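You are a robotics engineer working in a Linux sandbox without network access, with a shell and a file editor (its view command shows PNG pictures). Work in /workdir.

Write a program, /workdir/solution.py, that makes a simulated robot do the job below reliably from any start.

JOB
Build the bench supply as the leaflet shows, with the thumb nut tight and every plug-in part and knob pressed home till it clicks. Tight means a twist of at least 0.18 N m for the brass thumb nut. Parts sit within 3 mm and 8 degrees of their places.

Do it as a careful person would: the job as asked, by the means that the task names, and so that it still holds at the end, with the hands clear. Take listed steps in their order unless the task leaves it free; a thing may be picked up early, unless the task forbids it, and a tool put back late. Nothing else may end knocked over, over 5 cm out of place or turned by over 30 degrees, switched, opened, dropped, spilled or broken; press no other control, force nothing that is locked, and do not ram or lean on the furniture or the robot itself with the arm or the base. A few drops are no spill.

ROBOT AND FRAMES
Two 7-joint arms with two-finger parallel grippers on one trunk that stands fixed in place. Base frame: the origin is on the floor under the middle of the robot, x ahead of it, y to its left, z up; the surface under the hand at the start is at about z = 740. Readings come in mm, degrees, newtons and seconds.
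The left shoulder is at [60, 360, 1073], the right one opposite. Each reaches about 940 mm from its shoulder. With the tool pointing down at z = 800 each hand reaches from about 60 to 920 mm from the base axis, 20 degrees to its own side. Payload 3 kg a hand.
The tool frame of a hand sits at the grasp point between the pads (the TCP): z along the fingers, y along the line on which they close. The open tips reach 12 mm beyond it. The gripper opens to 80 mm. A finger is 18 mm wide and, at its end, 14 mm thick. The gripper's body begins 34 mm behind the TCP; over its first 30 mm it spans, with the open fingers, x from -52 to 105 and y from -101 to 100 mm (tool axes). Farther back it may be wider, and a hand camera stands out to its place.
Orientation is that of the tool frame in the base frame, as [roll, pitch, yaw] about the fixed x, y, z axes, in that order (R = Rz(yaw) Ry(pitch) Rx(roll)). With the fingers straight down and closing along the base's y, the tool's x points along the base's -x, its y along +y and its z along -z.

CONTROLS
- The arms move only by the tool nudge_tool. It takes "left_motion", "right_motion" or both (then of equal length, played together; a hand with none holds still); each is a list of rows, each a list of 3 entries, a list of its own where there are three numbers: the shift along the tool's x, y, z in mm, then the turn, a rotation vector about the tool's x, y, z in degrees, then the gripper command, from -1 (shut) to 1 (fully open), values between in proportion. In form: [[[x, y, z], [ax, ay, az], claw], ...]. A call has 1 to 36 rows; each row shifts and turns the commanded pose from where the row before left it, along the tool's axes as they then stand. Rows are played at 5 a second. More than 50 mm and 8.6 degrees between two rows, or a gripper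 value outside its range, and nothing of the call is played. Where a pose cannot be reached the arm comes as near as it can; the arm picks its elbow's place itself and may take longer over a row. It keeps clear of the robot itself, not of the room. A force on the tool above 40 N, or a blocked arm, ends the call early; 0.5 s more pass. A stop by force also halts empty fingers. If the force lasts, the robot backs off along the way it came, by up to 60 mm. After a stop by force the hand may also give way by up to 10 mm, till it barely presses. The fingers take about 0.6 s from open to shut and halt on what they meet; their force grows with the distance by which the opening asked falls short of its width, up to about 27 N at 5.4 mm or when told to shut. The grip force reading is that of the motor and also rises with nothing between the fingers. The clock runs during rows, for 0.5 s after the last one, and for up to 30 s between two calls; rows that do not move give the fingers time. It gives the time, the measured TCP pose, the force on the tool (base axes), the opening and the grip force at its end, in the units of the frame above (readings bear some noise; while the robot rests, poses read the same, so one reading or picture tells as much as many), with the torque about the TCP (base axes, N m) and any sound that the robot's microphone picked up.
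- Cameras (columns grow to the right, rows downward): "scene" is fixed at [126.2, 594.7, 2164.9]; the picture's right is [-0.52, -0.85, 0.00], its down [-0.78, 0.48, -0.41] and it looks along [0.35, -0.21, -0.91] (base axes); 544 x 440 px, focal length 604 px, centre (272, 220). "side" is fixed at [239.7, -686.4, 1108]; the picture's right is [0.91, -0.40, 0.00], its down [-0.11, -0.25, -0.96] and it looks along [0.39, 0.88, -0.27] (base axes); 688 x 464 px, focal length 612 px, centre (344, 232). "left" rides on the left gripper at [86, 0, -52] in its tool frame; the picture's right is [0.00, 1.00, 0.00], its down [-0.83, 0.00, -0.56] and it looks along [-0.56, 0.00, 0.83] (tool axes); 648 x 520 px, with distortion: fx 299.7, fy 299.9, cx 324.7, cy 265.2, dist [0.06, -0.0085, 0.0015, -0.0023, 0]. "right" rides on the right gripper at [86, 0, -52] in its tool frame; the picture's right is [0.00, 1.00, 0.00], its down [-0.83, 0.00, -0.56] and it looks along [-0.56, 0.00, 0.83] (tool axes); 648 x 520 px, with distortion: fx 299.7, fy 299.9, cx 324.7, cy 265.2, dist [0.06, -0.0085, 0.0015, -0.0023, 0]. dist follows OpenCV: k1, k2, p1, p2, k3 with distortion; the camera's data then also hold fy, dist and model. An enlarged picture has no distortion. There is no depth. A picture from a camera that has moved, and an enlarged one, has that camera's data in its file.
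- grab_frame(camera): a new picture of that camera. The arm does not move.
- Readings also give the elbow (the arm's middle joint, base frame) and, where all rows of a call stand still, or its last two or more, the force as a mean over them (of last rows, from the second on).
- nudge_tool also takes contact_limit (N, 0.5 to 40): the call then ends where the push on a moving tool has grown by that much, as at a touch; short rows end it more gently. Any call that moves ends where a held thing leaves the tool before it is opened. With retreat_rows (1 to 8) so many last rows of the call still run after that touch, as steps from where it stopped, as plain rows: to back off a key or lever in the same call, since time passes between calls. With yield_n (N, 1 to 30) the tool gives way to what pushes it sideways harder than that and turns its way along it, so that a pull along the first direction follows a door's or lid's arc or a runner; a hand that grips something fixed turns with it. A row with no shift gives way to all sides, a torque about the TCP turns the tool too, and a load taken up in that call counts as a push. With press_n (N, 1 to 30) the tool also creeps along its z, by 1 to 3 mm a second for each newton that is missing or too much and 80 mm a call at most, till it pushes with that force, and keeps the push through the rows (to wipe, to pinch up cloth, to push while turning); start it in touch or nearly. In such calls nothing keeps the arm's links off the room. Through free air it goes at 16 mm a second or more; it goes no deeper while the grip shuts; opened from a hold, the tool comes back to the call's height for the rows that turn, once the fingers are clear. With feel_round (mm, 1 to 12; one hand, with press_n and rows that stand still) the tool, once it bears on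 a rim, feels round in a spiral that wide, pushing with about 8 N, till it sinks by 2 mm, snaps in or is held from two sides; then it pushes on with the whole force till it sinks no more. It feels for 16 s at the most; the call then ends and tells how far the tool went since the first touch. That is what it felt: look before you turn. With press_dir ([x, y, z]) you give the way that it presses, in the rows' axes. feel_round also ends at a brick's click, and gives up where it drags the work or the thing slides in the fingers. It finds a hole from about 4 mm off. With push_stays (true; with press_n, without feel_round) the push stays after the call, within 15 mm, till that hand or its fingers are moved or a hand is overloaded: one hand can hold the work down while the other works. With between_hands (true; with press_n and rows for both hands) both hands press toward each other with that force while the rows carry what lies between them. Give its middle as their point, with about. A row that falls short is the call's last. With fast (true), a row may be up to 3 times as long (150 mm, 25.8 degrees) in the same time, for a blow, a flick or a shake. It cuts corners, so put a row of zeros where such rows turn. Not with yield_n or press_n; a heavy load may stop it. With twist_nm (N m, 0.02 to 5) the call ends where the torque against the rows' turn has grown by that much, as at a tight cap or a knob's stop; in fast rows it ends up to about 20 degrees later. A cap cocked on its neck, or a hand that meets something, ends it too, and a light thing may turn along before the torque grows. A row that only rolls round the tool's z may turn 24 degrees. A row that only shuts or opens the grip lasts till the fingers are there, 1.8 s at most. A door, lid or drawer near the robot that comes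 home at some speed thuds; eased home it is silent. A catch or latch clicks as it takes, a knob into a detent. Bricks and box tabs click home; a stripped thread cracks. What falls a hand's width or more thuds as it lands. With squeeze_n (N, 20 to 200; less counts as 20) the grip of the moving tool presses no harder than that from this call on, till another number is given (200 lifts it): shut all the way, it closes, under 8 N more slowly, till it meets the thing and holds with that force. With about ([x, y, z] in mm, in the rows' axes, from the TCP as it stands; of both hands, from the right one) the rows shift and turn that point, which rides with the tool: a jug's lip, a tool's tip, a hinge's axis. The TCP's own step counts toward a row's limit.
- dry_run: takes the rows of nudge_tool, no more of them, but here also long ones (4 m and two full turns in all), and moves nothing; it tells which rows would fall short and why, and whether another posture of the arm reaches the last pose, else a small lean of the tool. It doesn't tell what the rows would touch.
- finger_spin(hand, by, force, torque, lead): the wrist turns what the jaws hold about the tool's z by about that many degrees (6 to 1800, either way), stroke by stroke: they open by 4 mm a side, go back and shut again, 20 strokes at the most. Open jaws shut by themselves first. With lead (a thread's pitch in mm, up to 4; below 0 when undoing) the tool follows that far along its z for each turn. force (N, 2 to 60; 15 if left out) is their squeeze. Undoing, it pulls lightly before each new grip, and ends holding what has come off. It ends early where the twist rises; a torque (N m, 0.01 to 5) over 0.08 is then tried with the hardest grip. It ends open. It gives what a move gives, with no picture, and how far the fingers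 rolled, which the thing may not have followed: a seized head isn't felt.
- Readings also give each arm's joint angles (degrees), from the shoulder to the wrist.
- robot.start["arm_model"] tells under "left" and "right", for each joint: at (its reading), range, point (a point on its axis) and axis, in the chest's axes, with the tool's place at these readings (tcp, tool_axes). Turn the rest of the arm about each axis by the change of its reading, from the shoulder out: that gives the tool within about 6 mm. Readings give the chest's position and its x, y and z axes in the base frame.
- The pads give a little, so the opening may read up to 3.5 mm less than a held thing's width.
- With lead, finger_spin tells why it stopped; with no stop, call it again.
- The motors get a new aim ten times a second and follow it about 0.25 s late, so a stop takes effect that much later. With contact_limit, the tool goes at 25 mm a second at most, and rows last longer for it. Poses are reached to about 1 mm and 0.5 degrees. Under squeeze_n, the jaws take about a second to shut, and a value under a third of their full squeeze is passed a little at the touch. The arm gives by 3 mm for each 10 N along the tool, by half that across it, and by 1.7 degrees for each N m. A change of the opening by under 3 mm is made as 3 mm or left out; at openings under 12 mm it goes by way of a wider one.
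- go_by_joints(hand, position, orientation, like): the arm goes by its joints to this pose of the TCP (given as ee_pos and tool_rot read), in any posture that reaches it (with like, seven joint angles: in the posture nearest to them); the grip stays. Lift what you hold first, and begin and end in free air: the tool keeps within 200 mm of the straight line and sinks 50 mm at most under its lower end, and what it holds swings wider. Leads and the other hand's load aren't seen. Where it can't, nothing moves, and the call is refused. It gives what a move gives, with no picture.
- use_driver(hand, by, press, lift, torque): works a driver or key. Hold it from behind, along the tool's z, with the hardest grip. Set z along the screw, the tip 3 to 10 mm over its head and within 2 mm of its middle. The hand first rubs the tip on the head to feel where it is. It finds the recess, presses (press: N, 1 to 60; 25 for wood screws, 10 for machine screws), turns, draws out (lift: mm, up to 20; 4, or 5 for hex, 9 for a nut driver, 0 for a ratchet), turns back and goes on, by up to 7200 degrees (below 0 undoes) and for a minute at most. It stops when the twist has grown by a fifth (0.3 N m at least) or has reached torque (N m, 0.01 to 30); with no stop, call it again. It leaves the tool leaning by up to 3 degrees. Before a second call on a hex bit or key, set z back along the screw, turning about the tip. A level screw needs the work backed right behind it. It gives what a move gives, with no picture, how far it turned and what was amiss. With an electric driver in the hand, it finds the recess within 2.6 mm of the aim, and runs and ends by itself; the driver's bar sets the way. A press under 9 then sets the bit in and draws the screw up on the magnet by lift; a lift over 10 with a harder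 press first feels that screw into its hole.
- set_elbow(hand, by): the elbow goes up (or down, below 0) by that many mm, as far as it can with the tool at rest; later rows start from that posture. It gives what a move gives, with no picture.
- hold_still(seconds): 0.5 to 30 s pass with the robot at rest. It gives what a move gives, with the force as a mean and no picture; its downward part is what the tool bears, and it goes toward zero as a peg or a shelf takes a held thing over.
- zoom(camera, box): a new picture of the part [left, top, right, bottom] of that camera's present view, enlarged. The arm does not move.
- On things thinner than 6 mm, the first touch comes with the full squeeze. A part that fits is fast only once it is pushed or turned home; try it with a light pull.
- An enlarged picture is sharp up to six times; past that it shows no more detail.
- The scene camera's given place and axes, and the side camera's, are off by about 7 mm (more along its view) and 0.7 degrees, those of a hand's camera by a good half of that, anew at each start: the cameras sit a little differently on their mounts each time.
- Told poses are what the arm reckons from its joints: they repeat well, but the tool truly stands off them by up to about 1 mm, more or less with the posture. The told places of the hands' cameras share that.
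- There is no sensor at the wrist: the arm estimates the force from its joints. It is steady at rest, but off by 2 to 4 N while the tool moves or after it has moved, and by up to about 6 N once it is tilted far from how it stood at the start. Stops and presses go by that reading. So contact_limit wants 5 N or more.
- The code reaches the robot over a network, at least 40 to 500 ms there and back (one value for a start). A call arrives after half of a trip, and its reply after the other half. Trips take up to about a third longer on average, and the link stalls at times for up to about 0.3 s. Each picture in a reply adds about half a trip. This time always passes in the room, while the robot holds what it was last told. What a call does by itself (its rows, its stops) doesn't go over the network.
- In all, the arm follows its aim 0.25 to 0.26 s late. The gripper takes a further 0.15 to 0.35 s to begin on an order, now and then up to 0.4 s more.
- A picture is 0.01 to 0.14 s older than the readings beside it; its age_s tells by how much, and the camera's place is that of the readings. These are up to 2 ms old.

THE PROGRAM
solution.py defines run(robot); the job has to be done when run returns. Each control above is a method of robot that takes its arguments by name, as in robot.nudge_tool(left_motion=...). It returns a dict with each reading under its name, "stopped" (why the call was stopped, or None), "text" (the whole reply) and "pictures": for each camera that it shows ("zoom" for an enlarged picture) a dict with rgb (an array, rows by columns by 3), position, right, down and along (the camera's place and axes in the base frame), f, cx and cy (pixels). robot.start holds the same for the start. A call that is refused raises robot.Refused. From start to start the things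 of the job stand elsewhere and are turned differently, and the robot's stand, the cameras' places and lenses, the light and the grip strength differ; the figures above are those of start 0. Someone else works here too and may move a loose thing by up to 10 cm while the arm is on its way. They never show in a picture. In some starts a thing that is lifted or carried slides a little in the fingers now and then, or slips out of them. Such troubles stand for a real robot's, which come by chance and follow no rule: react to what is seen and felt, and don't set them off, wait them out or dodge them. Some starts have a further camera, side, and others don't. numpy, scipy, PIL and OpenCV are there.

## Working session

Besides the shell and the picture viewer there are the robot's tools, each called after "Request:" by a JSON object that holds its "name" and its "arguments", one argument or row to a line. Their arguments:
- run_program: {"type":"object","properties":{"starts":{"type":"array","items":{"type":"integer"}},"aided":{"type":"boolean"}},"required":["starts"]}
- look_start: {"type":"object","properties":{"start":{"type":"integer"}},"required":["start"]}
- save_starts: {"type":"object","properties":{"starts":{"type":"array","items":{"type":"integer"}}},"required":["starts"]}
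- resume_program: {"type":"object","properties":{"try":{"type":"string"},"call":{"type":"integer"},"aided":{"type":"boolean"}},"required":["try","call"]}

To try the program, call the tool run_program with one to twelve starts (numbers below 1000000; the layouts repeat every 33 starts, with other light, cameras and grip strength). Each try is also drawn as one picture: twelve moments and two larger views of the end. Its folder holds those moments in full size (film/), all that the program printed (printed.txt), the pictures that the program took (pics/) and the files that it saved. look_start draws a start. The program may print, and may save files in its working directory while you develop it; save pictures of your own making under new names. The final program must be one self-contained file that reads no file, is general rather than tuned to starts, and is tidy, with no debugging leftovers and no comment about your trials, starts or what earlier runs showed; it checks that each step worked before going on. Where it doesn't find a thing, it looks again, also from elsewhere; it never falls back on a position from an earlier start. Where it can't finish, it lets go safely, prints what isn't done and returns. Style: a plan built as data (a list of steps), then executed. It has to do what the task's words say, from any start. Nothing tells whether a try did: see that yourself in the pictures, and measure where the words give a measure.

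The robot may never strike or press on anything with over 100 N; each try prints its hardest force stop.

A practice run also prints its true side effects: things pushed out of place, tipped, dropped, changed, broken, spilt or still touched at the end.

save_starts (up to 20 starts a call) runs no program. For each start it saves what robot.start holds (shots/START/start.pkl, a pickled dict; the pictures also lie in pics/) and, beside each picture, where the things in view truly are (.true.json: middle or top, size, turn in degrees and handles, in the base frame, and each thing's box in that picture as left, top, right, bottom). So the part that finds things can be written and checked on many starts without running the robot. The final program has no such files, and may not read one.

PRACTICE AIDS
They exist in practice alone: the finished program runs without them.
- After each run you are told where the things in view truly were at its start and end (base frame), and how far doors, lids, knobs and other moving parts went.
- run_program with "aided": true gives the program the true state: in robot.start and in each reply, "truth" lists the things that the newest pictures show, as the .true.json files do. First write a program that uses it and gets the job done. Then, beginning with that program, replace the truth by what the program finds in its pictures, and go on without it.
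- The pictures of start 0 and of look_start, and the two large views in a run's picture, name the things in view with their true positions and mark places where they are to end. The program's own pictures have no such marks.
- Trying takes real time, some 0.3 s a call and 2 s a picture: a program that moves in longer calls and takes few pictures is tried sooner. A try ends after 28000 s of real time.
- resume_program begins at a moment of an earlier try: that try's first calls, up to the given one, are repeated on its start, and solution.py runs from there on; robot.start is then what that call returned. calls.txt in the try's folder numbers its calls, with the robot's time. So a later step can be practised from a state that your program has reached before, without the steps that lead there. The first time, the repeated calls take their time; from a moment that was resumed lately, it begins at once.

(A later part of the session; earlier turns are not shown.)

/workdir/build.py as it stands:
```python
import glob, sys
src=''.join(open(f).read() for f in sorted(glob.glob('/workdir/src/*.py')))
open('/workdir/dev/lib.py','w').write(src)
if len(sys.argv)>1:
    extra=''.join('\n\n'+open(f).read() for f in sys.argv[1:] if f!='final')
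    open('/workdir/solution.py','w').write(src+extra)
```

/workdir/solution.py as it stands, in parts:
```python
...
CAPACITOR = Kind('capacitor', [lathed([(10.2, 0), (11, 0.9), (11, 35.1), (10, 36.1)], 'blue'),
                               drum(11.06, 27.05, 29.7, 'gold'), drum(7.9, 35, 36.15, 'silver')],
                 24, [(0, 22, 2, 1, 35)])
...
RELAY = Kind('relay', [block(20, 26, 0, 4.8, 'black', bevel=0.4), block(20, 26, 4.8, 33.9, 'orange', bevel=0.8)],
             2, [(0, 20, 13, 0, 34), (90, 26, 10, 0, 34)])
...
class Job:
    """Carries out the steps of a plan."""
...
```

```bash
cd /workdir; wc -l src/*; cat src/h_rig.py
```

```text
   101 src/a_head.py
   153 src/b_shape.py
   160 src/c_things.py
    69 src/d_arm.py
   249 src/e_view.py
   271 src/f_find.py
   141 src/g_room.py
   288 src/h_rig.py
   337 src/i_plan.py
    47 src/j_steps.py
   222 src/k_look.py
   349 src/l_job.py
  2387 total


# ---------------------------------------------------------------- moving

def rows_through(start, path, claw, stride=(48, 8.3)):
    """Rows of nudge_tool that lead from a pose through others."""
    rows = []
    for goal in path:
        whole, last = step_of(inverse(start) @ goal), start
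        count = int(np.ceil(max(*np.divide(gap(start, goal), stride), 1)))
        for k in range(1, count + 1):
            pose = start @ nudged(whole * k / count)
            step, last = step_of(inverse(last) @ pose), pose
            rows.append([step[:3].tolist(), step[3:].tolist(), claw])
        start = goal
    return rows


@dataclass
class Stop:
    """A pose in free air, at a length from an end of a way, with the arm's posture and the room there."""
    length: float
    pose: np.ndarray
    joints: np.ndarray
    room: float


class Arm:
    """One arm with its hand and camera.

    load is the part it holds, at pose hold in the tool's frame; up is the way up for setting it down.
    barred are poses that it could not get to."""

    def __init__(self, robot, side, readings, bench):
        self.robot, self.side, self.readings, self.bench = robot, side, readings, bench
        chest = frame(np.transpose(readings['chest axes']), readings['chest position'])
        self.linkage = Linkage(readings['arm_model'][side], chest)
        picture = readings['pictures'][side]
        axes = Rotation.from_matrix(np.transpose([picture['right'], picture['down'], picture['along']]))
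        self.camera = Camera(inverse(self.pose) @ frame(axes.as_matrix(), picture['position']))
        self.picture_size = np.array(picture['rgb'].shape[1::-1])
        self.picture_centre, self.focal = np.array([picture['cx'], picture['cy']]), picture['f']
        self.load = self.hold = self.up = self.other = None
        self.claw, self.unsure, self.barred = 1.0, False, []

    def reading(self, name):
        return np.array(self.readings[f'{self.side}_{name}'], float)

    @property
    def pose(self):
        return frame(Rotation.from_euler('xyz', self.reading('tool_rot'), degrees=True).as_matrix(),
                     self.reading('ee_pos'))

    @property
    def opening(self):
        return float(self.reading('opening'))

    def boxes(self):
        load = carry(self.hold, self.load.kind.shape.corners) if self.load else None
        return hand_boxes(0, self.opening, load)

    def call(self, control, **arguments):
        try:
            reply = getattr(self.robot, control)(**arguments)
        except self.robot.Refused as refusal:
            raise Trouble(f'{control} was refused: {refusal}') from refusal
        self.readings.update({name: value for name, value in reply.items() if name != 'pictures'})
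        self.bench.clicked |= any(sound in reply['text'] for sound in ('snap', 'click'))
        return reply

    def still(self, count):
        return [[[0, 0, 0], [0, 0, 0], self.claw]] * count

    def play(self, rows, **options):
        """Plays rows till they end or are stopped; gives the last reply."""
        for first in range(0, len(rows), 36):
            reply = self.call('nudge_tool', **{self.side + '_motion': rows[first:first + 36]}, **options)
            if reply['stopped']:
                break
        return reply

    def check(self, reply):
        if reply['stopped']:
            raise Trouble(f'the {self.side} hand was stopped: {reply["stopped"]}')

    def follow(self, path, **options):
        self.check(self.play(rows_through(self.pose, path, self.claw) + self.still(1), **options))

    def line_up(self, goal, way, within):
        """Goes straight to a pose, and corrects what is left over across a direction."""
        for attempt in range(6):
            miss = np.linalg.norm(np.cross(self.pose[:3, 3] - goal[:3, 3], way))
            distance, turned = gap(self.pose, goal)
            if miss < within + 0.04 * attempt and distance < 4 and turned < 0.6:
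                return
            self.follow([shift(-1.5 * way * (attempt % 2)) @ goal])
        if miss > 2 or distance > 5:
            self.barred.append(goal)
            raise Trouble(f'the {self.side} hand falls short of its aim')

    def touch(self, goal, force=8, stride=5):
        """Goes toward a pose till it meets something; gives how far it stopped short."""
        self.play(rows_through(self.pose, [goal], self.claw, (stride, 2)) + self.still(1), contact_limit=force)
        return gap(self.pose, goal)[0]

    def press(self, force, path=(), **options):
        """Bears straight down with a force, along a path or for a moment."""
        self.play(rows_through(self.pose, path, self.claw, (5, 2)) + self.still(5),
                  press_n=force, press_dir=(self.pose[:3, :3].T @ -Z).tolist(), **options)

    def feel(self, radius, leeway):
        """Feels round for the way in, and undoes the lean and the drift that this leaves.

        Where the load has sunk in, the hand may stay aside by leeway."""
        before = self.pose
        self.press(12, feel_round=radius)
        x, y, z = (self.pose - before)[:3, 3]
        kept = min(1, leeway / (np.hypot(x, y) + 0.01)) if z < -1.8 else 0
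        self.follow([shift(kept * x, kept * y, z) @ before])

    def push(self, home, most, feels=0, rim=np.inf):
        """Pushes down toward a pose in small steps, till something clicks or the push gets too hard.

        The steps slant inward, as the arm gives outward. Where it sticks it feels round for the way in,
        and while it is still as high as a rim it pushes only lightly."""
        rest, aim = min(self.reading('wrist_force')[2], 3), self.pose[:3, 3]
        inward, force = unit((self.linkage.points[0] - aim) * [1, 1, 0]), 0
        for _ in range(24):
            height = self.pose[2, 3] - home[2, 3]
            if self.bench.clicked or force > (most if height < rim else 14) or height < -3:
                break
            by = 2.4 * (0.3 * inward * (force > 3) - Z)
            if self.play(rows_through(self.pose, [shift(by) @ self.pose], self.claw) + self.still(2))['stopped']:
                return
            aim, force = aim + by, self.reading('wrist_force')[2] - rest
            if feels and force > 9 and self.pose[2, 3] - home[2, 3] > max(2.2, height - 0.3):
                self.feel(2.5, 1.0)
                aim, force, feels = self.pose[:3, 3], 0, feels - 1
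        self.follow([shift(self.pose[:3, 3] - aim) @ self.pose])

    def unwind(self):
        """Rolls the hand about its fingers till the wrist can turn a good way to both sides."""
        linkage = self.linkage
        by = (linkage.high[6] - 130 - self.reading('joint angles')[6]) * (linkage.axes[6] @ linkage.tool[:3, 2])
        self.follow([self.pose @ turn(Z, by * share) for share in (0.25, 0.5, 0.75, 1)])

    def wring(self, *strokes):
        """Rolls the shut jaws briskly by so many rows in each stroke, and lets go; gives their openings meanwhile."""
        width, openings = self.opening, []
        self.shut()
        for count in strokes:
            self.play([[[0, 0, 0], [0, 0, 24], self.claw]] * count)
            openings.append(self.opening)
        self.open(width)
        self.unwind()
        return openings

    def rise(self, by):
        self.follow([shift(0, 0, by) @ self.pose])

    def back_off(self, goal=None):
        """Moves gently away, back along the fingers or to a pose; if they are caught, it opens them wider."""
        goal = self.pose @ shift(0, 0, -HOVER) if goal is None else goal
        for more in (10, 25, 0):
            if self.touch(goal, 15, 16) < 8:
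                return
            self.load = None
            self.open(self.opening + more)
        raise Missing(f'the {self.side} hand is caught')

    def open(self, width):
        self.claw = float(np.clip(width / 40 - 1, -1, 1))
        if abs(self.opening - width) > 1.5:
            self.play(self.still(2))

    def shut(self):
        self.claw = -1.0
        self.play(self.still(3))

    def release(self, width):
        """Opens the jaws and draws the hand back."""
        self.load, self.unsure = None, False
        self.open(width)
        self.back_off()

    def route(self, goal):
        """A clear way to a pose: the two stops between which the joints swing.

        The hand goes straight from where it is to the first stop, and from the second to the goal."""
        linkage, obstacles, boxes, others = self.linkage, self.bench.obstacles(), self.boxes(), self.other.boxes()
        ends = [(self.pose, self.reading('joint angles')), (goal, linkage.solve(goal))]
        strays = Obstacles([], [(0, 0, 1, -self.bench.table - 55)])

        def room(pose):
            return min(obstacles.room(pose, boxes, 15), room_between(self.other.pose, others, pose[None], boxes)[0])

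        @cache
        def stop(end, way, length):
            pose, joints = ends[end]
            if length:
                before = stop(end, way, length - 15)
                inward = unit(np.r_[linkage.points[0, :2] * [1, 0.5] + [300, 0] - pose[:2, 3], 0])
                pose = shift(length * unit((Z, -pose[:3, 2], Z + inward, Z + 3 * inward)[way])) @ pose
                joints = before and linkage.descend(pose, before.joints, ease=0)
            found = None if joints is None else Stop(length, pose, joints, room(pose))
            return found if found and (not length or found.room > min(stop(end, 0, 0).room - 1, 10)) else None

        def swings_clear(first, last):
            count = int(max(abs(last.joints - first.joints).max() / 5, gap(first.pose, last.pose)[0] / 20)) + 1
            for k in sorted(range(1, count), key=lambda k: k % 4):
                pose = linkage.forward(first.joints + (last.joints - first.joints) * k / count)[0]
                if room(pose) < min(7 + 2 * min(k, count - k), 15) or (
                        min(gap(pose, end)[0] for end, _ in ends) > 60 and strays.room(pose, boxes) < 0):
                    return False
            return True

        exits = [(0, 0)] + list(itertools.product(range(4), (30, 60, 105, 180)))
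        for pair in sorted(itertools.product(exits, exits), key=lambda pair: sum(n + 25 * way for way, n in pair)):
            stops = [stop(end, *way_out) for end, way_out in enumerate(pair)]
            if all(each and each.room > 8 for each in stops) and swings_clear(*stops):
                return stops
        self.barred.append(goal)
        raise Trouble(f'no clear way for the {self.side} hand')

    def swing_to(self, stop):
        """Turns all joints evenly to a stop, in legs so short that the robot takes no other way."""
        start = self.reading('joint angles')
        count = int(abs(stop.joints - start)[:6].max() / 60) + 1
        for before, joints in itertools.pairwise(np.linspace(start, stop.joints, count + 1)):
            pose = stop.pose if np.allclose(joints, stop.joints) else self.linkage.forward(joints)[0]
            angles = Rotation.from_matrix(pose[:3, :3]).as_euler('xyz', degrees=True)
            try:
                reply = self.call('go_by_joints', hand=self.side, position=pose[:3, 3].tolist(),
                                  orientation=angles.tolist(), like=joints.tolist())
            except Trouble:
                self.follow([self.linkage.forward(between)[0] for between in np.linspace(before, joints, 12)[1:]])
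            else:
                self.check(reply)

    def travel(self, goal):
        """Goes to a pose in free air, round whatever is in the way."""
        for _ in range(5):
            if max(gap(self.pose, goal)) < 4:
                return
            first, last = self.route(goal)
            if first.length:
                self.follow([first.pose])
            else:
                self.swing_to(last)
                if last.length:
                    self.follow([goal])
        raise Trouble(f'the {self.side} hand does not get to its aim')

    def park(self):
        sign = 1 if self.side == 'left' else -1
        goal = shift(380, 570 if sign > 0 else -500, self.bench.table + 250) @ pointing(0)
        if gap(self.pose, goal)[0] > 20:
            self.travel(goal)

    def look(self, point=None, radius=None):
        """A picture: the whole view, or enlarged to a radius round a point."""
        half, centre = self.picture_size / 2, self.picture_size / 2
        if point is not None:
            ahead = carry(inverse(self.pose @ self.camera.mount), point)
            half = half * min(1, radius * self.focal / ahead[2] / half[1])
            centre = np.clip(self.picture_centre + self.focal * ahead[:2] / ahead[2], half, self.picture_size - half)
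        reply = self.robot.zoom(camera=self.side, box=np.r_[centre - half, centre + half].round().astype(int).tolist())
        return self.bench.mask(View(reply['pictures']['zoom'], self.camera, self.pose, self.opening), loose=False)

    def vantage(self, point, distance, slant, yaws):
        """A free tool pose from which the camera has a point in the middle of its view.

        slant is the wished angle of that view from the vertical, yaws are the wished headings."""
        obstacles, boxes = self.bench.obstacles(), self.boxes()
        square = angle(self.camera.mount[:3, 2], Z)
        for more in (0, 10, 20, 30):
            for yaw in yaws:
                pose = pointing(yaw, square - slant - more)
                pose[:3, 3] = point - carry(pose @ self.camera.mount, distance * Z)
                if obstacles.room(pose, boxes, 25) >= 25:
                    joints = self.linkage.solve(pose)
                    if joints is not None and self.linkage.strain(joints) < 1:
                        return pose
        return None

    def bearing(self, point):
        x, y, _ = point - self.linkage.points[0]
        return np.degrees(np.arctan2(y, x))
```

```bash
cd /workdir; cat src/j_steps.py; cat src/l_job.py
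```

```text
# ---------------------------------------------------------------- the plan

@dataclass
class Step:
    """A part's place on the board, with the heights of its foot as it enters and once it is home.

    most_lean is how far the fingers may slant as they put it there."""
    action: str
    kind: Kind
    place: tuple
    mouth: float
    floor: float
    most_lean: float = 35

    @property
    def travel(self):
        return self.mouth - self.floor

    def seat(self, board):
        return board @ shift(*self.place, self.floor + self.kind.height / 2)


PITCH = 1.0
PLAN = [
    Step('lay', RING, (-103, 60), 52, 0),
    Step('lay', DISC, (-103, 60), 52, 28.3, 20),
    Step('screw', NUT, (-103, 60), 52, 40, 6),
    Step('press', FAN, (112, 60), 10, 0),
    Step('press', REGULATOR, (-20, 60), 8, 0),
    Step('press', REGULATOR, (45, 60), 8, 0),
    Step('press', RECTIFIER, (-118, -6), 5, 0),
    Step('press', CAPACITOR, (-72, -2), 7, 0, 20),
    Step('press', CAPACITOR, (-32, -2), 7, 0, 20),
    Step('press', CAPACITOR, (8, -2), 7, 0, 20),
    Step('press', CAPACITOR, (48, -2), 7, 0, 20),
    Step('press', RELAY, (125, -6), 8, 0),
    Step('press', RELAY, (87, -6), 8, 0),
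    Step('press', RED_FUSE, (-122, -64), 13, 2),
    Step('press', BLUE_FUSE, (-88, -64), 13, 2),
    Step('press', YELLOW_FUSE, (-54, -64), 13, 2),
    Step('press', TERMINAL, (-10, -66), 8, 0),
    Step('press', TERMINAL, (34, -66), 8, 0),
    Step('press', RED_KNOB, (80, -66), 21, 9),
    Step('press', WHITE_KNOB, (122, -66), 21, 9),
]


# ---------------------------------------------------------------- doing the job

class Job:
    """Carries out the steps of a plan."""

    def __init__(self, robot, plan):
        readings, self.bench = dict(robot.start), Bench([step.kind for step in plan])
        self.left, self.right = (Arm(robot, side, readings, self.bench) for side in ('left', 'right'))
        self.left.other, self.right.other = self.right, self.left
        self.lookout = Lookout(self.bench, self.left, self.right)

    def planner(self, step, part):
        return Planner(self.left, self.right, step, step.seat(self.bench.board), self.bench.obstacles(part))

    def holder(self):
        return self.left if self.left.load else self.right if self.right.load else None

    def set_up(self):
        for _ in range(3):
            try:
                return self.lookout.set_up()
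            except Trouble as trouble:
                print(f'Setting up: {trouble}')
                self.recover()
        raise Missing('the bench cannot be made out')

    def choose(self, kind):
        """The handiest loose part of a kind, or one that lies on the board; any that are lost are looked for."""
        parts = [part for part in self.bench.parts if part.kind is kind and not part.seated]
        for _ in SWEEPS:
            if any(part.pose is None for part in parts):
                self.lookout.search_all()
        parts = [part for part in parts if part.pose is not None]
        if not parts:
            raise Missing(f'no {kind.name} is to be seen')
        return min(parts, key=lambda part: (not self.bench.is_over_board(part.pose), part.setbacks,
                                            np.linalg.norm(part.pose[:2, 3] - self.bench.stage)))

    def carry_out(self, step):
        """Brings a part home, by whatever move comes next from where it is."""
        self.left.barred, self.right.barred, self.bench.clicked = [], [], False
        for _ in range(30):
            arm, part = self.holder(), None
            try:
                part = arm.load if arm else self.choose(step.kind)
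                planner = self.planner(step, part)
                if arm is None and self.retake(step, part, planner):
                    return
                elif arm is None:
                    self.pick(part, planner)
                elif arm.unsure:
                    self.lookout.search_near(self.let_go(arm, planner))
                elif arm is self.left and planner.fit(grasp_held(arm)):
                    return self.fit(step, planner)
                elif arm is self.right and planner.offer(grasp_held(arm)):
                    self.hand_over(planner)
                else:
                    self.put_down(arm, planner)
            except Trouble as trouble:
                print(f'{step.kind.name}: {trouble}')
                if part:
                    part.setbacks += 1
                    if arm and arm.load and part.setbacks % 3 == 0:
                        arm.unsure = True
                self.recover()
        raise Missing('too many tries')

    def recover(self):
        """Gets the hands clear, and looks for a part that has left one: right below, if that is the board."""
        for arm in (self.left, self.right):
            with suppress(Trouble):
                arm.play(arm.still(2))
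                lost = arm.opening < 3 and arm.load
                if lost:
                    pose = self.bench.ground().drop(lost.kind, np.array([arm.pose @ arm.hold]))[0]
                    arm.load, arm.unsure = None, False
                self.get_clear(arm)
                if lost and self.bench.is_over_board(pose):
                    lost.pose = pose
                elif lost:
                    self.lookout.search_near(pose[:3, 3])

    def get_clear(self, arm):
        if self.bench.obstacles().room(arm.pose, arm.boxes(), 15) < 15:
            arm.back_off(shift(0, 0, 50) @ arm.pose)

    def finish(self, step):
        """Lets go of what is still held in a step, and takes the hands out of the way."""
        arm = self.holder()
        with suppress(Trouble, Missing):
            if arm:
                self.let_go(arm, self.planner(step, arm.load))
        for arm in (self.left, self.right):
            with suppress(Trouble, Missing):
                if arm.load:
                    arm.touch(shift(0, 0, self.bench.table - arm.pose[2, 3]) @ arm.pose, 6)
                    arm.release(arm.opening + 20)
                self.get_clear(arm)
                arm.park()

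    def pick(self, part, planner, aside=False):
        """Looks at a loose part from close by and takes it; aside if it is only in the way."""
        lookout, ground = self.lookout, self.bench.ground()

        def best_way():
            return not aside and planner.pick(part.pose, ground) or planner.snatch(part.kind, part.pose, ground)

        choice = best_way()
        arm = choice.arm if choice else lookout.nearest(part.pose[:3, 3])
        arm.other.park()
        views = lookout.inspect(arm, part, heading(choice.tool) + 180 if choice else arm.bearing(part.pose[:3, 3]))
        for again in range(4):
            if views:
                views = lookout.examine(part, views[-2:])
                choice = best_way()
            if not choice:
                return self.make_room(part, planner, not aside)
            hover = choice.tool @ shift(0, 0, -HOVER)
            if again and choice.arm is arm and max(gap(arm.pose, hover)) < 20:
                break
            arm = choice.arm
            arm.other.park()
            arm.open(choice.grasp.width + SLACK + 10)
            arm.travel(hover)
            views.append(arm.look(part.pose[:3, 3], part.kind.radius + 25))
        self.take(arm, choice.tool, choice.grasp)
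        arm.load, arm.hold, arm.up, part.pose = part, inverse(arm.pose) @ part.pose, arm.pose[2, :3], None
        arm.unsure, self.bench.snags = choice.grasp.entry == 'askew', self.bench.snags[:0]
        arm.rise(HOVER)
        if not arm.unsure:
            lookout.gauge(arm, (2, 0.4, 2, 1, 6, 1) if choice.grasp.entry != 'other' else (3, 1, 3, 12, 12, 8))

    def make_room(self, part, planner, wanted):
        """Slides a part that can't be taken to an opener place, or else lifts a neighbour of a wanted one away."""
        bench = self.bench
        bench.snags, part.setbacks = bench.snags[:0], part.setbacks + 1
        others = [other for other in bench.placed(part)
                  if wanted and not other.seated and gap(other.pose, part.pose)[0] < 120]
        choice = (part.setbacks % 2 or not others) and planner.drag(part.kind, part.pose, bench.ground())
        if choice:
            return self.drag(part, choice)
        if others:
            other = min(others, key=lambda other: (other.setbacks, gap(other.pose, part.pose)[0]))
            other.setbacks += 1
            return self.pick(other, self.planner(planner.step, other), aside=True)
        self.lookout.doubt(part)
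        raise Trouble(f'there is no way to take the {part.kind.name}')

    def drag(self, part, choice):
        arm = choice.arm
        arm.other.park()
        arm.shut()
        arm.travel(choice.tool @ shift(0, 0, -HOVER))
        if arm.touch(choice.tool @ shift(0, 0, 5), 6) > 2:
            arm.press(7, [shift(choice.by) @ arm.pose])
            part.pose = shift(choice.by) @ part.pose
        arm.back_off()

    def take(self, arm, tool, grasp):
        """Moves a hand along its fingers to a pose, and shuts it on a part."""
        width = grasp.width
        least = 0.7 * (grasp.kind.shape.size.min() if grasp.entry == 'askew' else width) - 4
        arm.open(width + SLACK)
        arm.line_up(tool @ shift(0, 0, -24), tool[:3, 2], 0.6)
        try:
            if arm.touch(tool) > 2.5:
                if not arm.other.load:
                    tips = [(0, side * (arm.opening / 2 + 7), TIP) for side in (-1, 1)]
                    self.bench.snags = np.vstack([self.bench.snags, carry(arm.pose, tips)])
                raise Trouble('the fingers met something')
            arm.shut()
            if not max(3, least) < arm.opening < width + 3:
                raise Trouble(f'the jaws shut to {arm.opening:.0f} mm instead of {width:.0f} mm')
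        except Trouble:
            arm.open(width + SLACK)
            arm.back_off()
            raise

    def hand_over(self, planner):
        """Passes the part from the right hand to the left one, which takes it from its top."""
        left, right = self.left, self.right
        offer = planner.offer(grasp_held(right))
        left.park()
        right.travel(offer.giver)
        self.lookout.gauge(right, (2, 0.4, 2, 1, 6, 1))
        offer = planner.offer(grasp_held(right))
        if not offer:
            raise Trouble('it has moved in the fingers')
        right.travel(offer.giver)
        left.open(offer.grasp.width + SLACK)
        left.travel(offer.tool @ shift(0, 0, -HOVER))
        guess = right.pose @ right.hold
        self.lookout.gauge(right, [1.5] * 6, left.look(guess[:3, 3], planner.kind.radius + 12))
        seen = right.pose @ right.hold
        if max(gap(seen, guess)) > 6:
            raise Trouble('it has moved in the fingers')
        self.take(left, seen @ offer.grasp.pose, offer.grasp)
        left.load, left.hold, right.load = right.load, inverse(left.pose) @ seen, None
        left.up = left.hold[:3, 2] if planner.kind.rests_on(RESTS[0]) else -Z
        right.open(right.opening + SLACK + 2)
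        right.back_off()
        right.park()
        self.lookout.gauge(left, (1.5, 0.4, 1.5, 1, 3, 1))

    def put_down(self, arm, planner):
        """Sets the part down where it can be taken better."""
        choice = planner.put_down(arm, grasp_held(arm), self.bench.ground())
        if not choice:
            return self.lookout.search_near(self.let_go(arm, planner))
        arm.other.park()
        arm.travel(shift(0, 0, 30) @ choice.tool)
        arm.touch(choice.tool, 6)
        part = arm.load
        part.pose = arm.pose @ arm.hold
        arm.release(arm.opening + SLACK + 2)

    def let_go(self, arm, planner):
        """Lowers what a hand holds onto a free spot by touch, and gives that spot."""
        tool = planner.let_go(arm, self.bench.ground())
        arm.other.park()
        arm.travel(shift(0, 0, 1.5 * arm.load.kind.radius + 20) @ tool)
        arm.touch(tool, 6)
        arm.release(arm.opening + 20)
        return tool[:3, 3]

    def fit(self, step, planner):
        """Lines the part up over its place, puts it home and checks that it is there."""
        left, bench, lookout = self.left, self.bench, self.lookout
        self.right.park()
        choice = planner.fit(grasp_held(left))
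        way = inverse(step.seat(bench.board)) @ choice.tool @ left.hold
        for height in (max(step.travel + 12, 65), step.travel + 12):
            aim = shift(0, 0, height) @ step.seat(bench.board) @ way @ inverse(left.hold)
            if height > step.travel + 12 or gap(left.pose, aim)[0] > 70:
                left.travel(aim)
            else:
                left.follow([aim], contact_limit=10)
            view = left.look()
            lookout.gauge(left, (1.5, 0.3, 1.5, 0.7, 3, 0.7), view)
            lookout.check_board(view)
            seat = step.seat(bench.board) @ way
            home = seat @ inverse(left.hold)
            if max(gap(home, choice.tool)) > 5 or not planner.fit(grasp_held(left)):
                raise Trouble('it has moved in the fingers')
        left.line_up(shift(0, 0, step.travel + 2.5) @ home, -Z, 0.25)
        if left.touch(home, 7, 1.5) > step.travel - 1 and not bench.clicked:
            left.feel(3, 3.0)
        self.put_home(step, seat, choice.grasp)

    def retake(self, step, part, planner):
        """If a part stands in its place but is not yet fast, takes hold of it there and puts it home."""
        if np.linalg.norm((part.pose - planner.seat)[:2, 3]) > 12 or part.setbacks % 4 == 0:
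            return False
        left, height = self.left, self.lookout.height_in(part, planner.seat, step.travel)
        choice = next(filter(None, (planner.fit(grasp) for grasp in grasps_of(step.kind) if grasp.possible)), None)
        if height is None or choice is None:
            return False
        tool = shift(0, 0, height) @ choice.tool
        left.open(choice.grasp.width + SLACK)
        left.travel(tool @ shift(0, 0, -HOVER))
        self.take(left, tool, choice.grasp)
        left.load, left.hold, left.up, part.pose = part, inverse(choice.grasp.pose), left.pose[2, :3], None
        self.put_home(step, choice.tool @ left.hold, choice.grasp)
        return True

    def put_home(self, step, seat, grasp):
        """Does a step's action with the part that has entered its place, and checks the result."""
        part = self.left.load
        getattr(self, step.action)(step, seat, grasp.width + SLACK)
        if not self.lookout.is_home(part, seat) and not (step.action == 'press' and self.bench.clicked):
            raise Trouble('it is not at its place')
        part.pose, part.seated = seat, True

    def height_over(self, seat):
        """How far the part in the left hand is from its seat."""
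        return gap(self.left.pose @ self.left.hold, seat)[0]

    def lay(self, step, seat, opening):
        if self.height_over(seat) > 1.5:
            self.left.press(8)
        if self.height_over(seat) > 3:
            self.withdraw(step)
        self.left.rise(2)
        self.left.release(opening)

    def press(self, step, seat, opening):
        """Presses the part in with the grip, and then with the fingertips, till it clicks."""
        left, part = self.left, self.left.load
        left.push(seat @ inverse(left.hold), 29, feels=2, rim=step.travel - 0.7)
        if not self.bench.clicked:
            self.lookout.gauge(left, (1.5, 0.3, 3, 0.7, 4, 0.7))
            if self.height_over(seat) > max(3.5, step.travel - 3):
                self.withdraw(step)
        part.pose = seat
        left.release(opening)
        top = on_fingertips(left.pose, carry(seat, Z * step.kind.height / 2))
        for force in (28, 34):
            if not self.bench.clicked:
                left.shut()
                left.follow([shift(0, 0, step.travel + 8) @ top])
                left.touch(top, 7, 1.5)
                left.push(top, force)
                left.rise(HOVER)
        if not self.bench.clicked:
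            raise Trouble('it does not click')

    def screw(self, step, seat, opening):
        """Spins the nut down its bolt, and twists it on till the hardest grip rides over its corners."""
        left, part = self.left, self.left.load
        left.press(6)
        if self.height_over(seat) > step.travel - 2:
            self.withdraw(step)
        home = np.r_[seat[:2, 3], (seat @ inverse(left.hold))[2, 3]]
        turns, tight = (left.pose[2, 3] - home[2]) / PITCH, False
        left.load, part.pose = None, seat
        for _ in range(10):
            reply = left.call('finger_spin', hand='left', by=1800, force=15, torque=0.25, lead=PITCH)
            turns -= reply['fingers rolled'] / 360
            left.open(left.opening)
            left.unwind()
            upright = (swing(left.pose[:3, 2], -Z) @ left.pose)[:3, :3]
            left.line_up(frame(upright, home + PITCH * max(turns, 0) * Z), -Z, 0.5)
            tight = turns < 1.5 and np.ptp(left.wring(1, 1, 1, 1, 1)) > 0.3
            if tight or turns < -6:
                break
        for _ in range(3 * tight):
            left.wring(5)
        left.release(opening + 6)
        if not tight:
            raise Trouble('it does not get tight')

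    def withdraw(self, step):
        """Lifts a part off a place that it has not entered, unless it holds fast there after all."""
        if self.left.touch(shift(0, 0, step.travel + 10) @ self.left.pose, 14) < step.travel + 4:
            raise Trouble('it does not enter')


def run(robot):
    job, left_to_do = Job(robot, PLAN), list(PLAN)
    try:
        job.set_up()
        while left_to_do:
            job.carry_out(left_to_do[0])
            left_to_do.pop(0)
    except Missing as reason:
        print(f'Stopped, as {reason}. Not done:', ', '.join(step.kind.name for step in left_to_do))
    job.finish((left_to_do or PLAN)[0])
```

```bash
cd /workdir; cat dev/x_far.py; echo ------; cat dev/v3.py; echo ------; cat dev/hook.py; echo -----; cat dev/tr.sh; cat mk.py
```

```text
FINAL=False
_co2=Job.carry_out
def carry_out2(self,step):
    far=[p for p in self.bench.parts if p.kind is step.kind and not p.seated and p.pose is not None and min(np.linalg.norm(p.pose[:2,3]-[60,y]) for y in (360,-360))>850]
    if far: return _co2(self,step)
Job.carry_out=carry_out2
------
import glob,re,sys,numpy as np,collections
from scipy.spatial.transform import Rotation as Ro
rows=[]
for f in sorted(sum((glob.glob(f'/workdir/runs/{r}_*/log.txt') for r in sys.argv[1:]),[])):
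    cur=None
    for l in open(f):
        if '== fit' in l: cur=dict(feel=0,R=[],top=0,t0=None,P=[],snap=None)
        if cur is None: continue
        m=re.search(r' p\[(.*?)\] r\[(.*?)\] F\[(.*?)\].* o([\d.]+)',l)
        if m and ' left ' in l:
            p,r,F=[np.array(m.group(k).split(),float) for k in (1,2,3)]; R=Ro.from_euler('xyz',r,degrees=True)
            if "'contact_limit': 7" in l and not cur['R']: cur['R'].append(R); cur['P'].append(p)
            cur['feel']+='feel_round' in l
            if 'heard: snap' in l and cur['R']: cur['snap']=(np.degrees((R*cur['R'][0].inv()).magnitude()),np.linalg.norm((p-cur['P'][0])[:2]),float(m.group(4))<2)
        m=re.search(r'held .* tilt [\d.]+/(\d+)',l)
        if m and not cur['R']: cur['t0']=int(m.group(1))
        m=re.search(r'\] home (capacitor|relay|red fuse|blue fuse) \w+ ([\d.]+) .*tilt [\d.]+/(\d+)',l)
        if m and cur['R'] and cur['snap']:
            rows.append((m.group(1)[-4:],int(m.group(3)),round(np.degrees(np.arccos(-cur['R'][0].as_matrix()[2,2]))),cur['feel'],cur['t0'],round(cur['snap'][0],1),round(cur['snap'][1],1),cur['snap'][2],float(m.group(2)),f.split('/')[-2][-7:])); cur=None
print('kind tilt lean feels tilt_before handturn handshift bytop support')
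for r in sorted(rows,key=lambda r:-r[1])[:24]: print(*r)
for k in ('itor','elay','fuse'):
  for name,sel in (('feel0',lambda r:r[3]==0),('feel1',lambda r:r[3]==1),('feel2+',lambda r:r[3]>=2),('lean>20',lambda r:r[2]>20),('bytop',lambda r:r[7])):
    v=[r[1] for r in rows if r[0]==k and sel(r)]
    if v: print(k,name,np.bincount(v),end='; ')
  print()
------
# ======== dev hook
import pickle, time, io, base64, zlib, sys, traceback
np.set_printoptions(precision=1, suppress=True, linewidth=200)
class DEV: n=0; job=None; views=[]; t0=time.time(); last=None; verbose=False; pics=0; events=[]; truth={}
NAME={'ring transformer':'ring transformer','clamp disc':'clamp disc','brass thumb nut':'thumb nut','finned regulator':'regulator','fan cassette':'fan','blue capacitor':'capacitor','square rectifier':'rectifier','orange relay':'relay','red blade fuse':'red fuse','blue blade fuse':'blue fuse','yellow blade fuse':'yellow fuse'}
LOG=open('log.txt','w')
_print=print
def log(*a): _print(f'[{DEV.n}]',*a,file=LOG,flush=True)
def say(*a): _print(f'[{DEV.n}]',*a); log(*a)
class Proxy:
    def __init__(s,robot,start): s.robot=robot; s.start=start; s.Refused=robot.Refused
    def __getattr__(s,name):
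        f=getattr(s.robot,name)
        def g(**k):
            try: r=f(**k)
            except s.Refused as e: DEV.n+=1; log('!! REFUSED',name,str(e)[:300]); raise
            DEV.n+=1
            if r.get('truth'): DEV.truth=r['truth']
            if name!='zoom':
                h=k.get('hand') or ('left' if 'left_motion' in k else 'right')
                o={a:(np.round(b,2).tolist() if a=='press_dir' else b) for a,b in k.items() if 'motion' not in a and name!='go_by_joints'}
                extra=[l for l in r['text'].split('\n') if l.strip() and not l.startswith(('stopped','left_','right_','chest','t:','left joints','right joints','stops so far'))]
                log(f"   {name} {h} n{len(k.get(h+'_motion',[]))} {o or ''} t{r['t']:.0f} p{np.array(r[h+'_ee_pos'])} r{np.array(r[h+'_tool_rot'])} F{np.array(r[h+'_wrist_force'])}{' M'+str(r[h+'_moment']) if name=='finger_spin' or 'twist_nm' in k else ''} q{np.int32(r[h+'_joint angles']) if name=='go_by_joints' else ''} o{r[h+'_opening']} g{r[h+'_grasp_force']}",r['stopped'] or '',' | '.join(extra))
            else: DEV.pics+=1
            return r
        return g
def overlay(v,items,g=0.7):
    im=(255*(v.rgb/255.)**g).astype(np.uint8); im[v.free==0]=(im[v.free==0]*0.6).astype(np.uint8)
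    for shape,pose,col in items:
        sh,_=shape.edges_from((inverse(pose)@v.pose)[:3,3]); P=carry(pose,shape.edge[sh]); P=P[carry(inverse(v.pose),P)[:,2]>10]
        for u in v.project(P):
            if abs(u).max()<5000: cv2.circle(im,tuple(np.int32((u+.5)*16-8)),14,col,-1,cv2.LINE_AA,4)
    return im
def snap(name,views,items):
    for i,v in enumerate(views): cv2.imwrite(f'o{DEV.n:04d}_{name.replace(" ","")}{i}.jpg',overlay(v,items)[:,:,::-1],[1,85])
def err(kind,pose,axes=None):
    c=[t for t in DEV.truth if NAME.get(t['name'])==kind.name]
    if not c: return ''
    t=min(c,key=lambda t:np.linalg.norm(pose[:3,3]-t['centre'])); e=pose[:3,3]-t['centre']
    if axes is not None: e=e@axes[:3,:3]
    return f"err{e} tilt {angle(pose[:3,2],Z):.1f}/{t['tilt']}"
_look=Arm.look
def look(self,*a,**k):
    v=_look(self,*a,**k); v.n=DEV.n; DEV.last=v
    DEV.views.append(dict(n=DEV.n,side=self.side,tool=v.tool,opening=v.opening,lens=v.lens,mount=self.camera.mount,tint=self.camera.tint,truth=DEV.truth,other=self.other.pose,other_opening=self.other.opening)); return v
Arm.look=look
def event(what,**k): DEV.events.append(dict(what=what,n=DEV.n,**k))
_held=search_held
def search_held(kind,views,guess,tool,spread):
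    t=time.time(); s=_held(kind,views,guess,tool,spread)
    d=step_of(inverse(frame(tool[:3,:3],guess[:3,3]))@s.pose@inverse(guess)@frame(tool[:3,:3],guess[:3,3]))
    log(f'held {kind.name} {s.quality:.2f}/{s.support:.2f} moved {d}',err(kind,s.pose,tool),f'{time.time()-t:.1f}s')
    event('held',kind=kind.name,views=[v.n for v in views],guess=guess,tool=tool,spread=spread,pose=s.pose,state=state())
    snap('held_'+kind.name,views,[(kind.shape,s.pose,(255,0,255))]); return s
_examine=Lookout.examine
_search=search_part
def search_part(kind,views,spot,ground,guess=None):
    s=_search(kind,views,spot,ground,guess)
    if guess is not None:
        log(f'part {kind.name} {s.quality:.2f}/{s.support:.2f} at {s.pose[:3,3]} moved {np.array(gap(guess,s.pose))}',err(kind,s.pose)); snap('part_'+kind.name,views[-1:],[(kind.shape,s.pose,(255,0,255))])
        event('part',kind=kind.name,views=[v.n for v in views],guess=guess,pose=s.pose,state=state())
    return s
def examine(self,part,views):
    r=_examine(self,part,views); log('  settled',part.pose[:3,3],err(part.kind,part.pose)); return r
Lookout.examine=examine
_find=find_parts
def find_parts(kinds,views,corners,ground,mirages,spots=()):
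    t=time.time(); T=_find(kinds,views,corners,ground,mirages,spots)
    log(f'find {len(T)}/{len(kinds)} {time.time()-t:.0f}s:','; '.join(f'{s.kind.name[:9]} {s.worth:.2f} {s.pose[:3,3].round()} t{angle(s.pose[:3,2],Z):.0f}' for s in T))
    event('find',kinds=[k.name for k in kinds],views=[v.n for v in views],corners=corners,state=state())
    snap('find',views,[(s.kind.shape,s.pose,(255,0,255)) for s in T]); return T
def wrap(obj,name,show):
    f=obj[name] if isinstance(obj,dict) else getattr(obj,name)
    def g(*a,**k):
        t=time.time(); r=f(*a,**k); log(name,show(r,*a,**k),f'{time.time()-t:.1f}s'); return r
    if isinstance(obj,dict): obj[name]=g
    else: setattr(obj,name,g)
def pz(p): return 'None' if p is None else f'{p[:3,3]} yaw {heading(p):.1f}'
for nm in ('calibrate','find_board','find_mat','find_leaflet'): wrap(globals(),nm,lambda r,*a:f'{pz(r[0])} {r[1]:.2f}')
wrap(globals(),'sight_fingers',lambda r,v:f'{r:.2f} {v[0].camera.mount[:3,3]}')
_cb=Lookout.check_board
def check_board(self,view):
    before=self.bench.board; st=state(); r=refine(BOARD,[self.past_load(view)],before,(2,2,1.5,.3,.3,.6),(2.5,1.5,.9,.6,.4))
    log('board',pz(r[0]),f'{r[1]:.2f}'); event('board',views=[view.n],pose=r[0],state=st)
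    if r[1]<0.75: snap('board',[view],[(BOARD,r[0],(255,0,255))])
    return _cb(self,view)
Lookout.check_board=check_board
_ih=Lookout.is_home
def is_home(self,part,seat):
    r=_ih(self,part,seat); s=refine(part.kind.shape,[self.bench.mask(DEV.last,part,seat[:3,3])],seat,(1,1,2,2,2,2),(2.5,1.5,1,.7))[1]
    log('home',part.kind.name,r,f'{s:.2f}',step_of(inverse(seat)@part.pose),err(part.kind,seat)); event('home',kind=part.kind.name,views=[DEV.n],seat=seat,state=state())
    snap('home_'+part.kind.name,[DEV.last],[(part.kind.shape,seat,(255,0,255))]); return r
Lookout.is_home=is_home
def ch(c): return 'NONE' if not c else f'{c.arm.side} {c.grasp.entry} w{c.grasp.width:.0f} lean{angle(c.tool[:3,2],-Z):.0f} c{c.cost:.1f} at {c.tool[:3,3]} g{c.grasp.pose[:3,3]}'
_pick=Planner.pick
def ppick(self,pose,ground,*a,**k):
    t=time.time(); c=_pick(self,pose,ground,*a,**k)
    if not a: log('plan pick',ch(c),f'{time.time()-t:.1f}s')
    return c
Planner.pick=ppick
wrap(Lookout,'height_in',lambda r,*a:r)
wrap(Planner,'put_down',lambda r,*a:ch(r))
wrap(Planner,'snatch',lambda r,*a:ch(r))
wrap(Planner,'drag',lambda r,*a:r and f'{r.arm.side} by {r.by} lean {angle(r.tool[:3,2],-Z):.0f} at {r.tool[:3,3]}')
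def state():
    j=DEV.job; b=j.bench
    return dict(board=b.board,mat=b.mat,leaflet=b.leaflet,parts=[{k:v for k,v in vars(p).items() if k!='kind'} for p in b.parts],
      arms=[dict(mount=a.camera.mount,tint=a.camera.tint,claw=a.claw,hold=a.hold,up=a.up,unsure=a.unsure,load=b.parts.index(a.load) if a.load else None) for a in (j.left,j.right)],n=DEV.n,step=DEV.step,readings={k:v for k,v in j.left.readings.items() if k.startswith(('left_','right_'))})
STATES={}; DEV.step=0
def dump(): pickle.dump(dict(states=STATES,views=DEV.views,events=DEV.events,start=DEV.start),open('dev.pkl','wb'))
def stage(name):
    f=getattr(Job,name)
    def g(self,*a,**k):
        STATES[DEV.n]=state(); log('==',name,PLAN[DEV.step].kind.name if DEV.step<len(PLAN) else '',f'real {time.time()-DEV.t0:.0f}s'); return f(self,*a,**k)
    setattr(Job,name,g)
for nm in ('pick','hand_over','put_down','fit','recover','make_room','drag','let_go','finish'): stage(nm)
_co=Job.carry_out
def carry_out(self,step):
    DEV.step=[s is step for s in PLAN].index(True)
    if DEV.step<FIRST: return
    if DEV.step>=LAST: raise SystemExit
    try: return _co(self,step)
    finally: dump()
Job.carry_out=carry_out
_init=Job.__init__
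def init(self,*a): _init(self,*a); DEV.job=self
Job.__init__=init
_run=run
FIRST,LAST,RESUME,RESUMES=0,99,None,[]
def print(*a): (say if str(a[0]).startswith('Stopped') else log)('!!',*a)
FINAL=True
def final_look():
    j=DEV.job; b=j.bench; out=[]
    for yaw in (0,70):
        j.left.travel(j.left.vantage(b.board[:3,3],270,30,[yaw])); v=j.left.look(b.board[:3,3],165); out.append(v)
        cv2.imwrite(f'final{yaw}.jpg',(255*(v.rgb/255.)**.7).astype(np.uint8)[::-1,::-1,::-1])
    event('final',views=[v.n for v in out],state=state()); j.left.park()
def restore(self):
    j=DEV.job; b=j.bench; s=RESUME['state']; b.board,b.mat,b.leaflet=s['board'],s['mat'],s['leaflet']
    for p,d in zip(b.parts,s['parts']): vars(p).update(d)
    for a,d in zip((j.left,j.right),s['arms']):
        a.camera.mount,a.camera.tint,a.claw,a.hold=d['mount'],d['tint'],d['claw'],d['hold']; a.load=None if d['load'] is None else b.parts[d['load']]
        a.readings.update(s['readings']); a.unsure=d.get('unsure',False); a.up=d.get('up',-Z)
    j.left.play(j.left.still(1))
def run(robot):
    global FIRST,RESUME
    start=robot.start; DEV.now=start
    if start.get('t',1)>0:
        near=lambda r:sum(np.linalg.norm(np.subtract(r['state']['readings'][k],start[k])) for k in ('left_ee_pos','right_ee_pos')) if 'left_ee_pos' in start else 0
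        RESUME=min(RESUMES,key=near)
    if RESUME:
        start=RESUME['start']; DEV.n=RESUME['state']['n']; FIRST=RESUME['state']['step']; Lookout.set_up=restore
        for p in start['pictures'].values(): p['rgb']=np.zeros(p['shape'],np.uint8)
    DEV.start={**start,'pictures':{k:{**{a:b for a,b in p.items() if a!='rgb'},'shape':p['rgb'].shape} for k,p in start['pictures'].items()}}
    P=Proxy(robot,start)
    try:
        _run(P)
        if FINAL: final_look()
    except SystemExit: pass
    except Exception: say(traceback.format_exc()[-330:])
    finally: dump(); say(f'real {time.time()-DEV.t0:.0f}s, {DEV.pics} pictures')
-----
#!/bin/bash
# tr.sh RUNPREFIX : troubles, with repeats folded
for d in /workdir/runs/$1*; do echo "## $(basename $d)"; grep -E '!!' $d/log.txt | sed -e 's/; the commanded pose.*//' -e 's/ !! / /' -e 's/was stopped: stopped in row [0-9]* ([a-z]* hand)//' | cut -c1-${W:-130} | awk '{n=$1; $1=""; if(!($0 in c)){o[++k]=$0; f[$0]=n} c[$0]++; l[$0]=n} END{for(i=1;i<=k;i++){s=o[i]; print f[s] (c[s]>1? ".." l[s] " x" c[s]:"") s}}'; done
"""mk.py [last=N] [resume=RUN:CALL] [extra.py ...] -> solution.py with the dev hook"""
import sys, pickle, base64, zlib, subprocess, glob
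a=dict(x.split('=') for x in sys.argv[1:] if '=' in x); extra=[x for x in sys.argv[1:] if '=' not in x]
subprocess.run(['python3','/workdir/build.py','/workdir/dev/hook.py',*extra],check=True)
tail=f"\nLAST={a.get('last',99)}\n"
if 'resume' in a:
    R=[]
    for x in a['resume'].split(','):
        r,c=x.split(':'); d=pickle.load(open(glob.glob(f'/workdir/runs/{r}*/dev.pkl')[0],'rb')); R.append(dict(state=d['states'][int(c)],start=d['start']))
        zooms={v['n'] for v in d['views']}; c=int(c)
        while c in zooms: c-=1
        R[-1]['state']['n']=c; print('resume',r,'at call',c)
    blob=base64.b64encode(zlib.compress(pickle.dumps(R))).decode()
    tail+=f"RESUMES=pickle.loads(zlib.decompress(base64.b64decode('{blob}')))\n"
open('/workdir/solution.py','a').write(tail)
```

```bash
cd /workdir; python3 dev/v3.py 032 2>&1 | tail -50
```

```text
kind tilt lean feels tilt_before handturn handshift bytop support
itor 7 33 0 4 0.6 0.2 False 0.69 start44
elay 6 1 2 1 4.5 2.3 False 0.92 start36
itor 5 4 2 0 1.5 2.9 False 0.66 start36
elay 5 2 2 1 3.7 1.7 False 0.99 start43
itor 5 0 2 0 3.9 2.8 False 0.94 start45
elay 5 2 2 2 4.5 1.8 False 0.96 start51
itor 4 0 2 1 3.6 1.9 False 0.51 start33
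itor 4 0 3 0 4.0 2.1 False 0.93 start36
itor 4 0 2 0 3.1 2.5 False 0.88 start43
itor 4 1 2 1 4.3 2.2 False 0.92 start43
elay 4 2 2 2 4.2 3.7 False 0.9 start52
elay 3 12 0 3 0.7 0.3 False 0.99 start35
elay 3 32 2 0 3.2 3.1 False 0.94 start44
fuse 3 0 2 0 3.7 2.3 False 0.86 start51
itor 2 0 2 0 2.5 1.3 False 0.95 start34
elay 2 1 0 2 0.9 0.4 False 1.0 start34
elay 2 2 0 1 0.7 0.1 False 0.99 start35
itor 2 0 1 0 1.5 0.8 False 0.95 start36
itor 2 0 0 0 0.3 0.2 False 0.89 start43
elay 2 3 0 2 0.5 0.3 False 0.99 start44
fuse 2 0 1 0 2.5 0.9 False 0.9 start45
itor 2 1 1 0 1.9 1.1 False 0.93 start51
elay 2 2 0 2 0.9 0.5 False 0.99 start52
itor 1 1 0 0 0.7 0.3 False 0.91 start33
itor feel0 [25 11  1  0  0  0  0  1]; itor feel1 [0 0 2]; itor feel2+ [1 0 1 0 4 2]; itor lean>20 [0 0 0 0 0 0 0 1]; 
elay feel0 [ 2 10  4  1]; elay feel2+ [0 1 0 1 1 2 1]; elay lean>20 [0 1 0 1]; 
fuse feel0 [ 5 14]; fuse feel1 [0 0 1]; fuse feel2+ [0 3 0 1]; 
```

```bash
cd /workdir; cat > dev/x_cap.py <<'E'
FINAL=False
_co2=Job.carry_out
def carry_out2(self,step):
    if step.kind in (CAPACITOR,RELAY): return _co2(self,step)
Job.carry_out=carry_out2
E
python3 mk.py dev/x_cap.py && cd /tmp && python3 -c "import runpy; runpy.run_path('/workdir/solution.py')" && echo ok
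```

```text
ok
```

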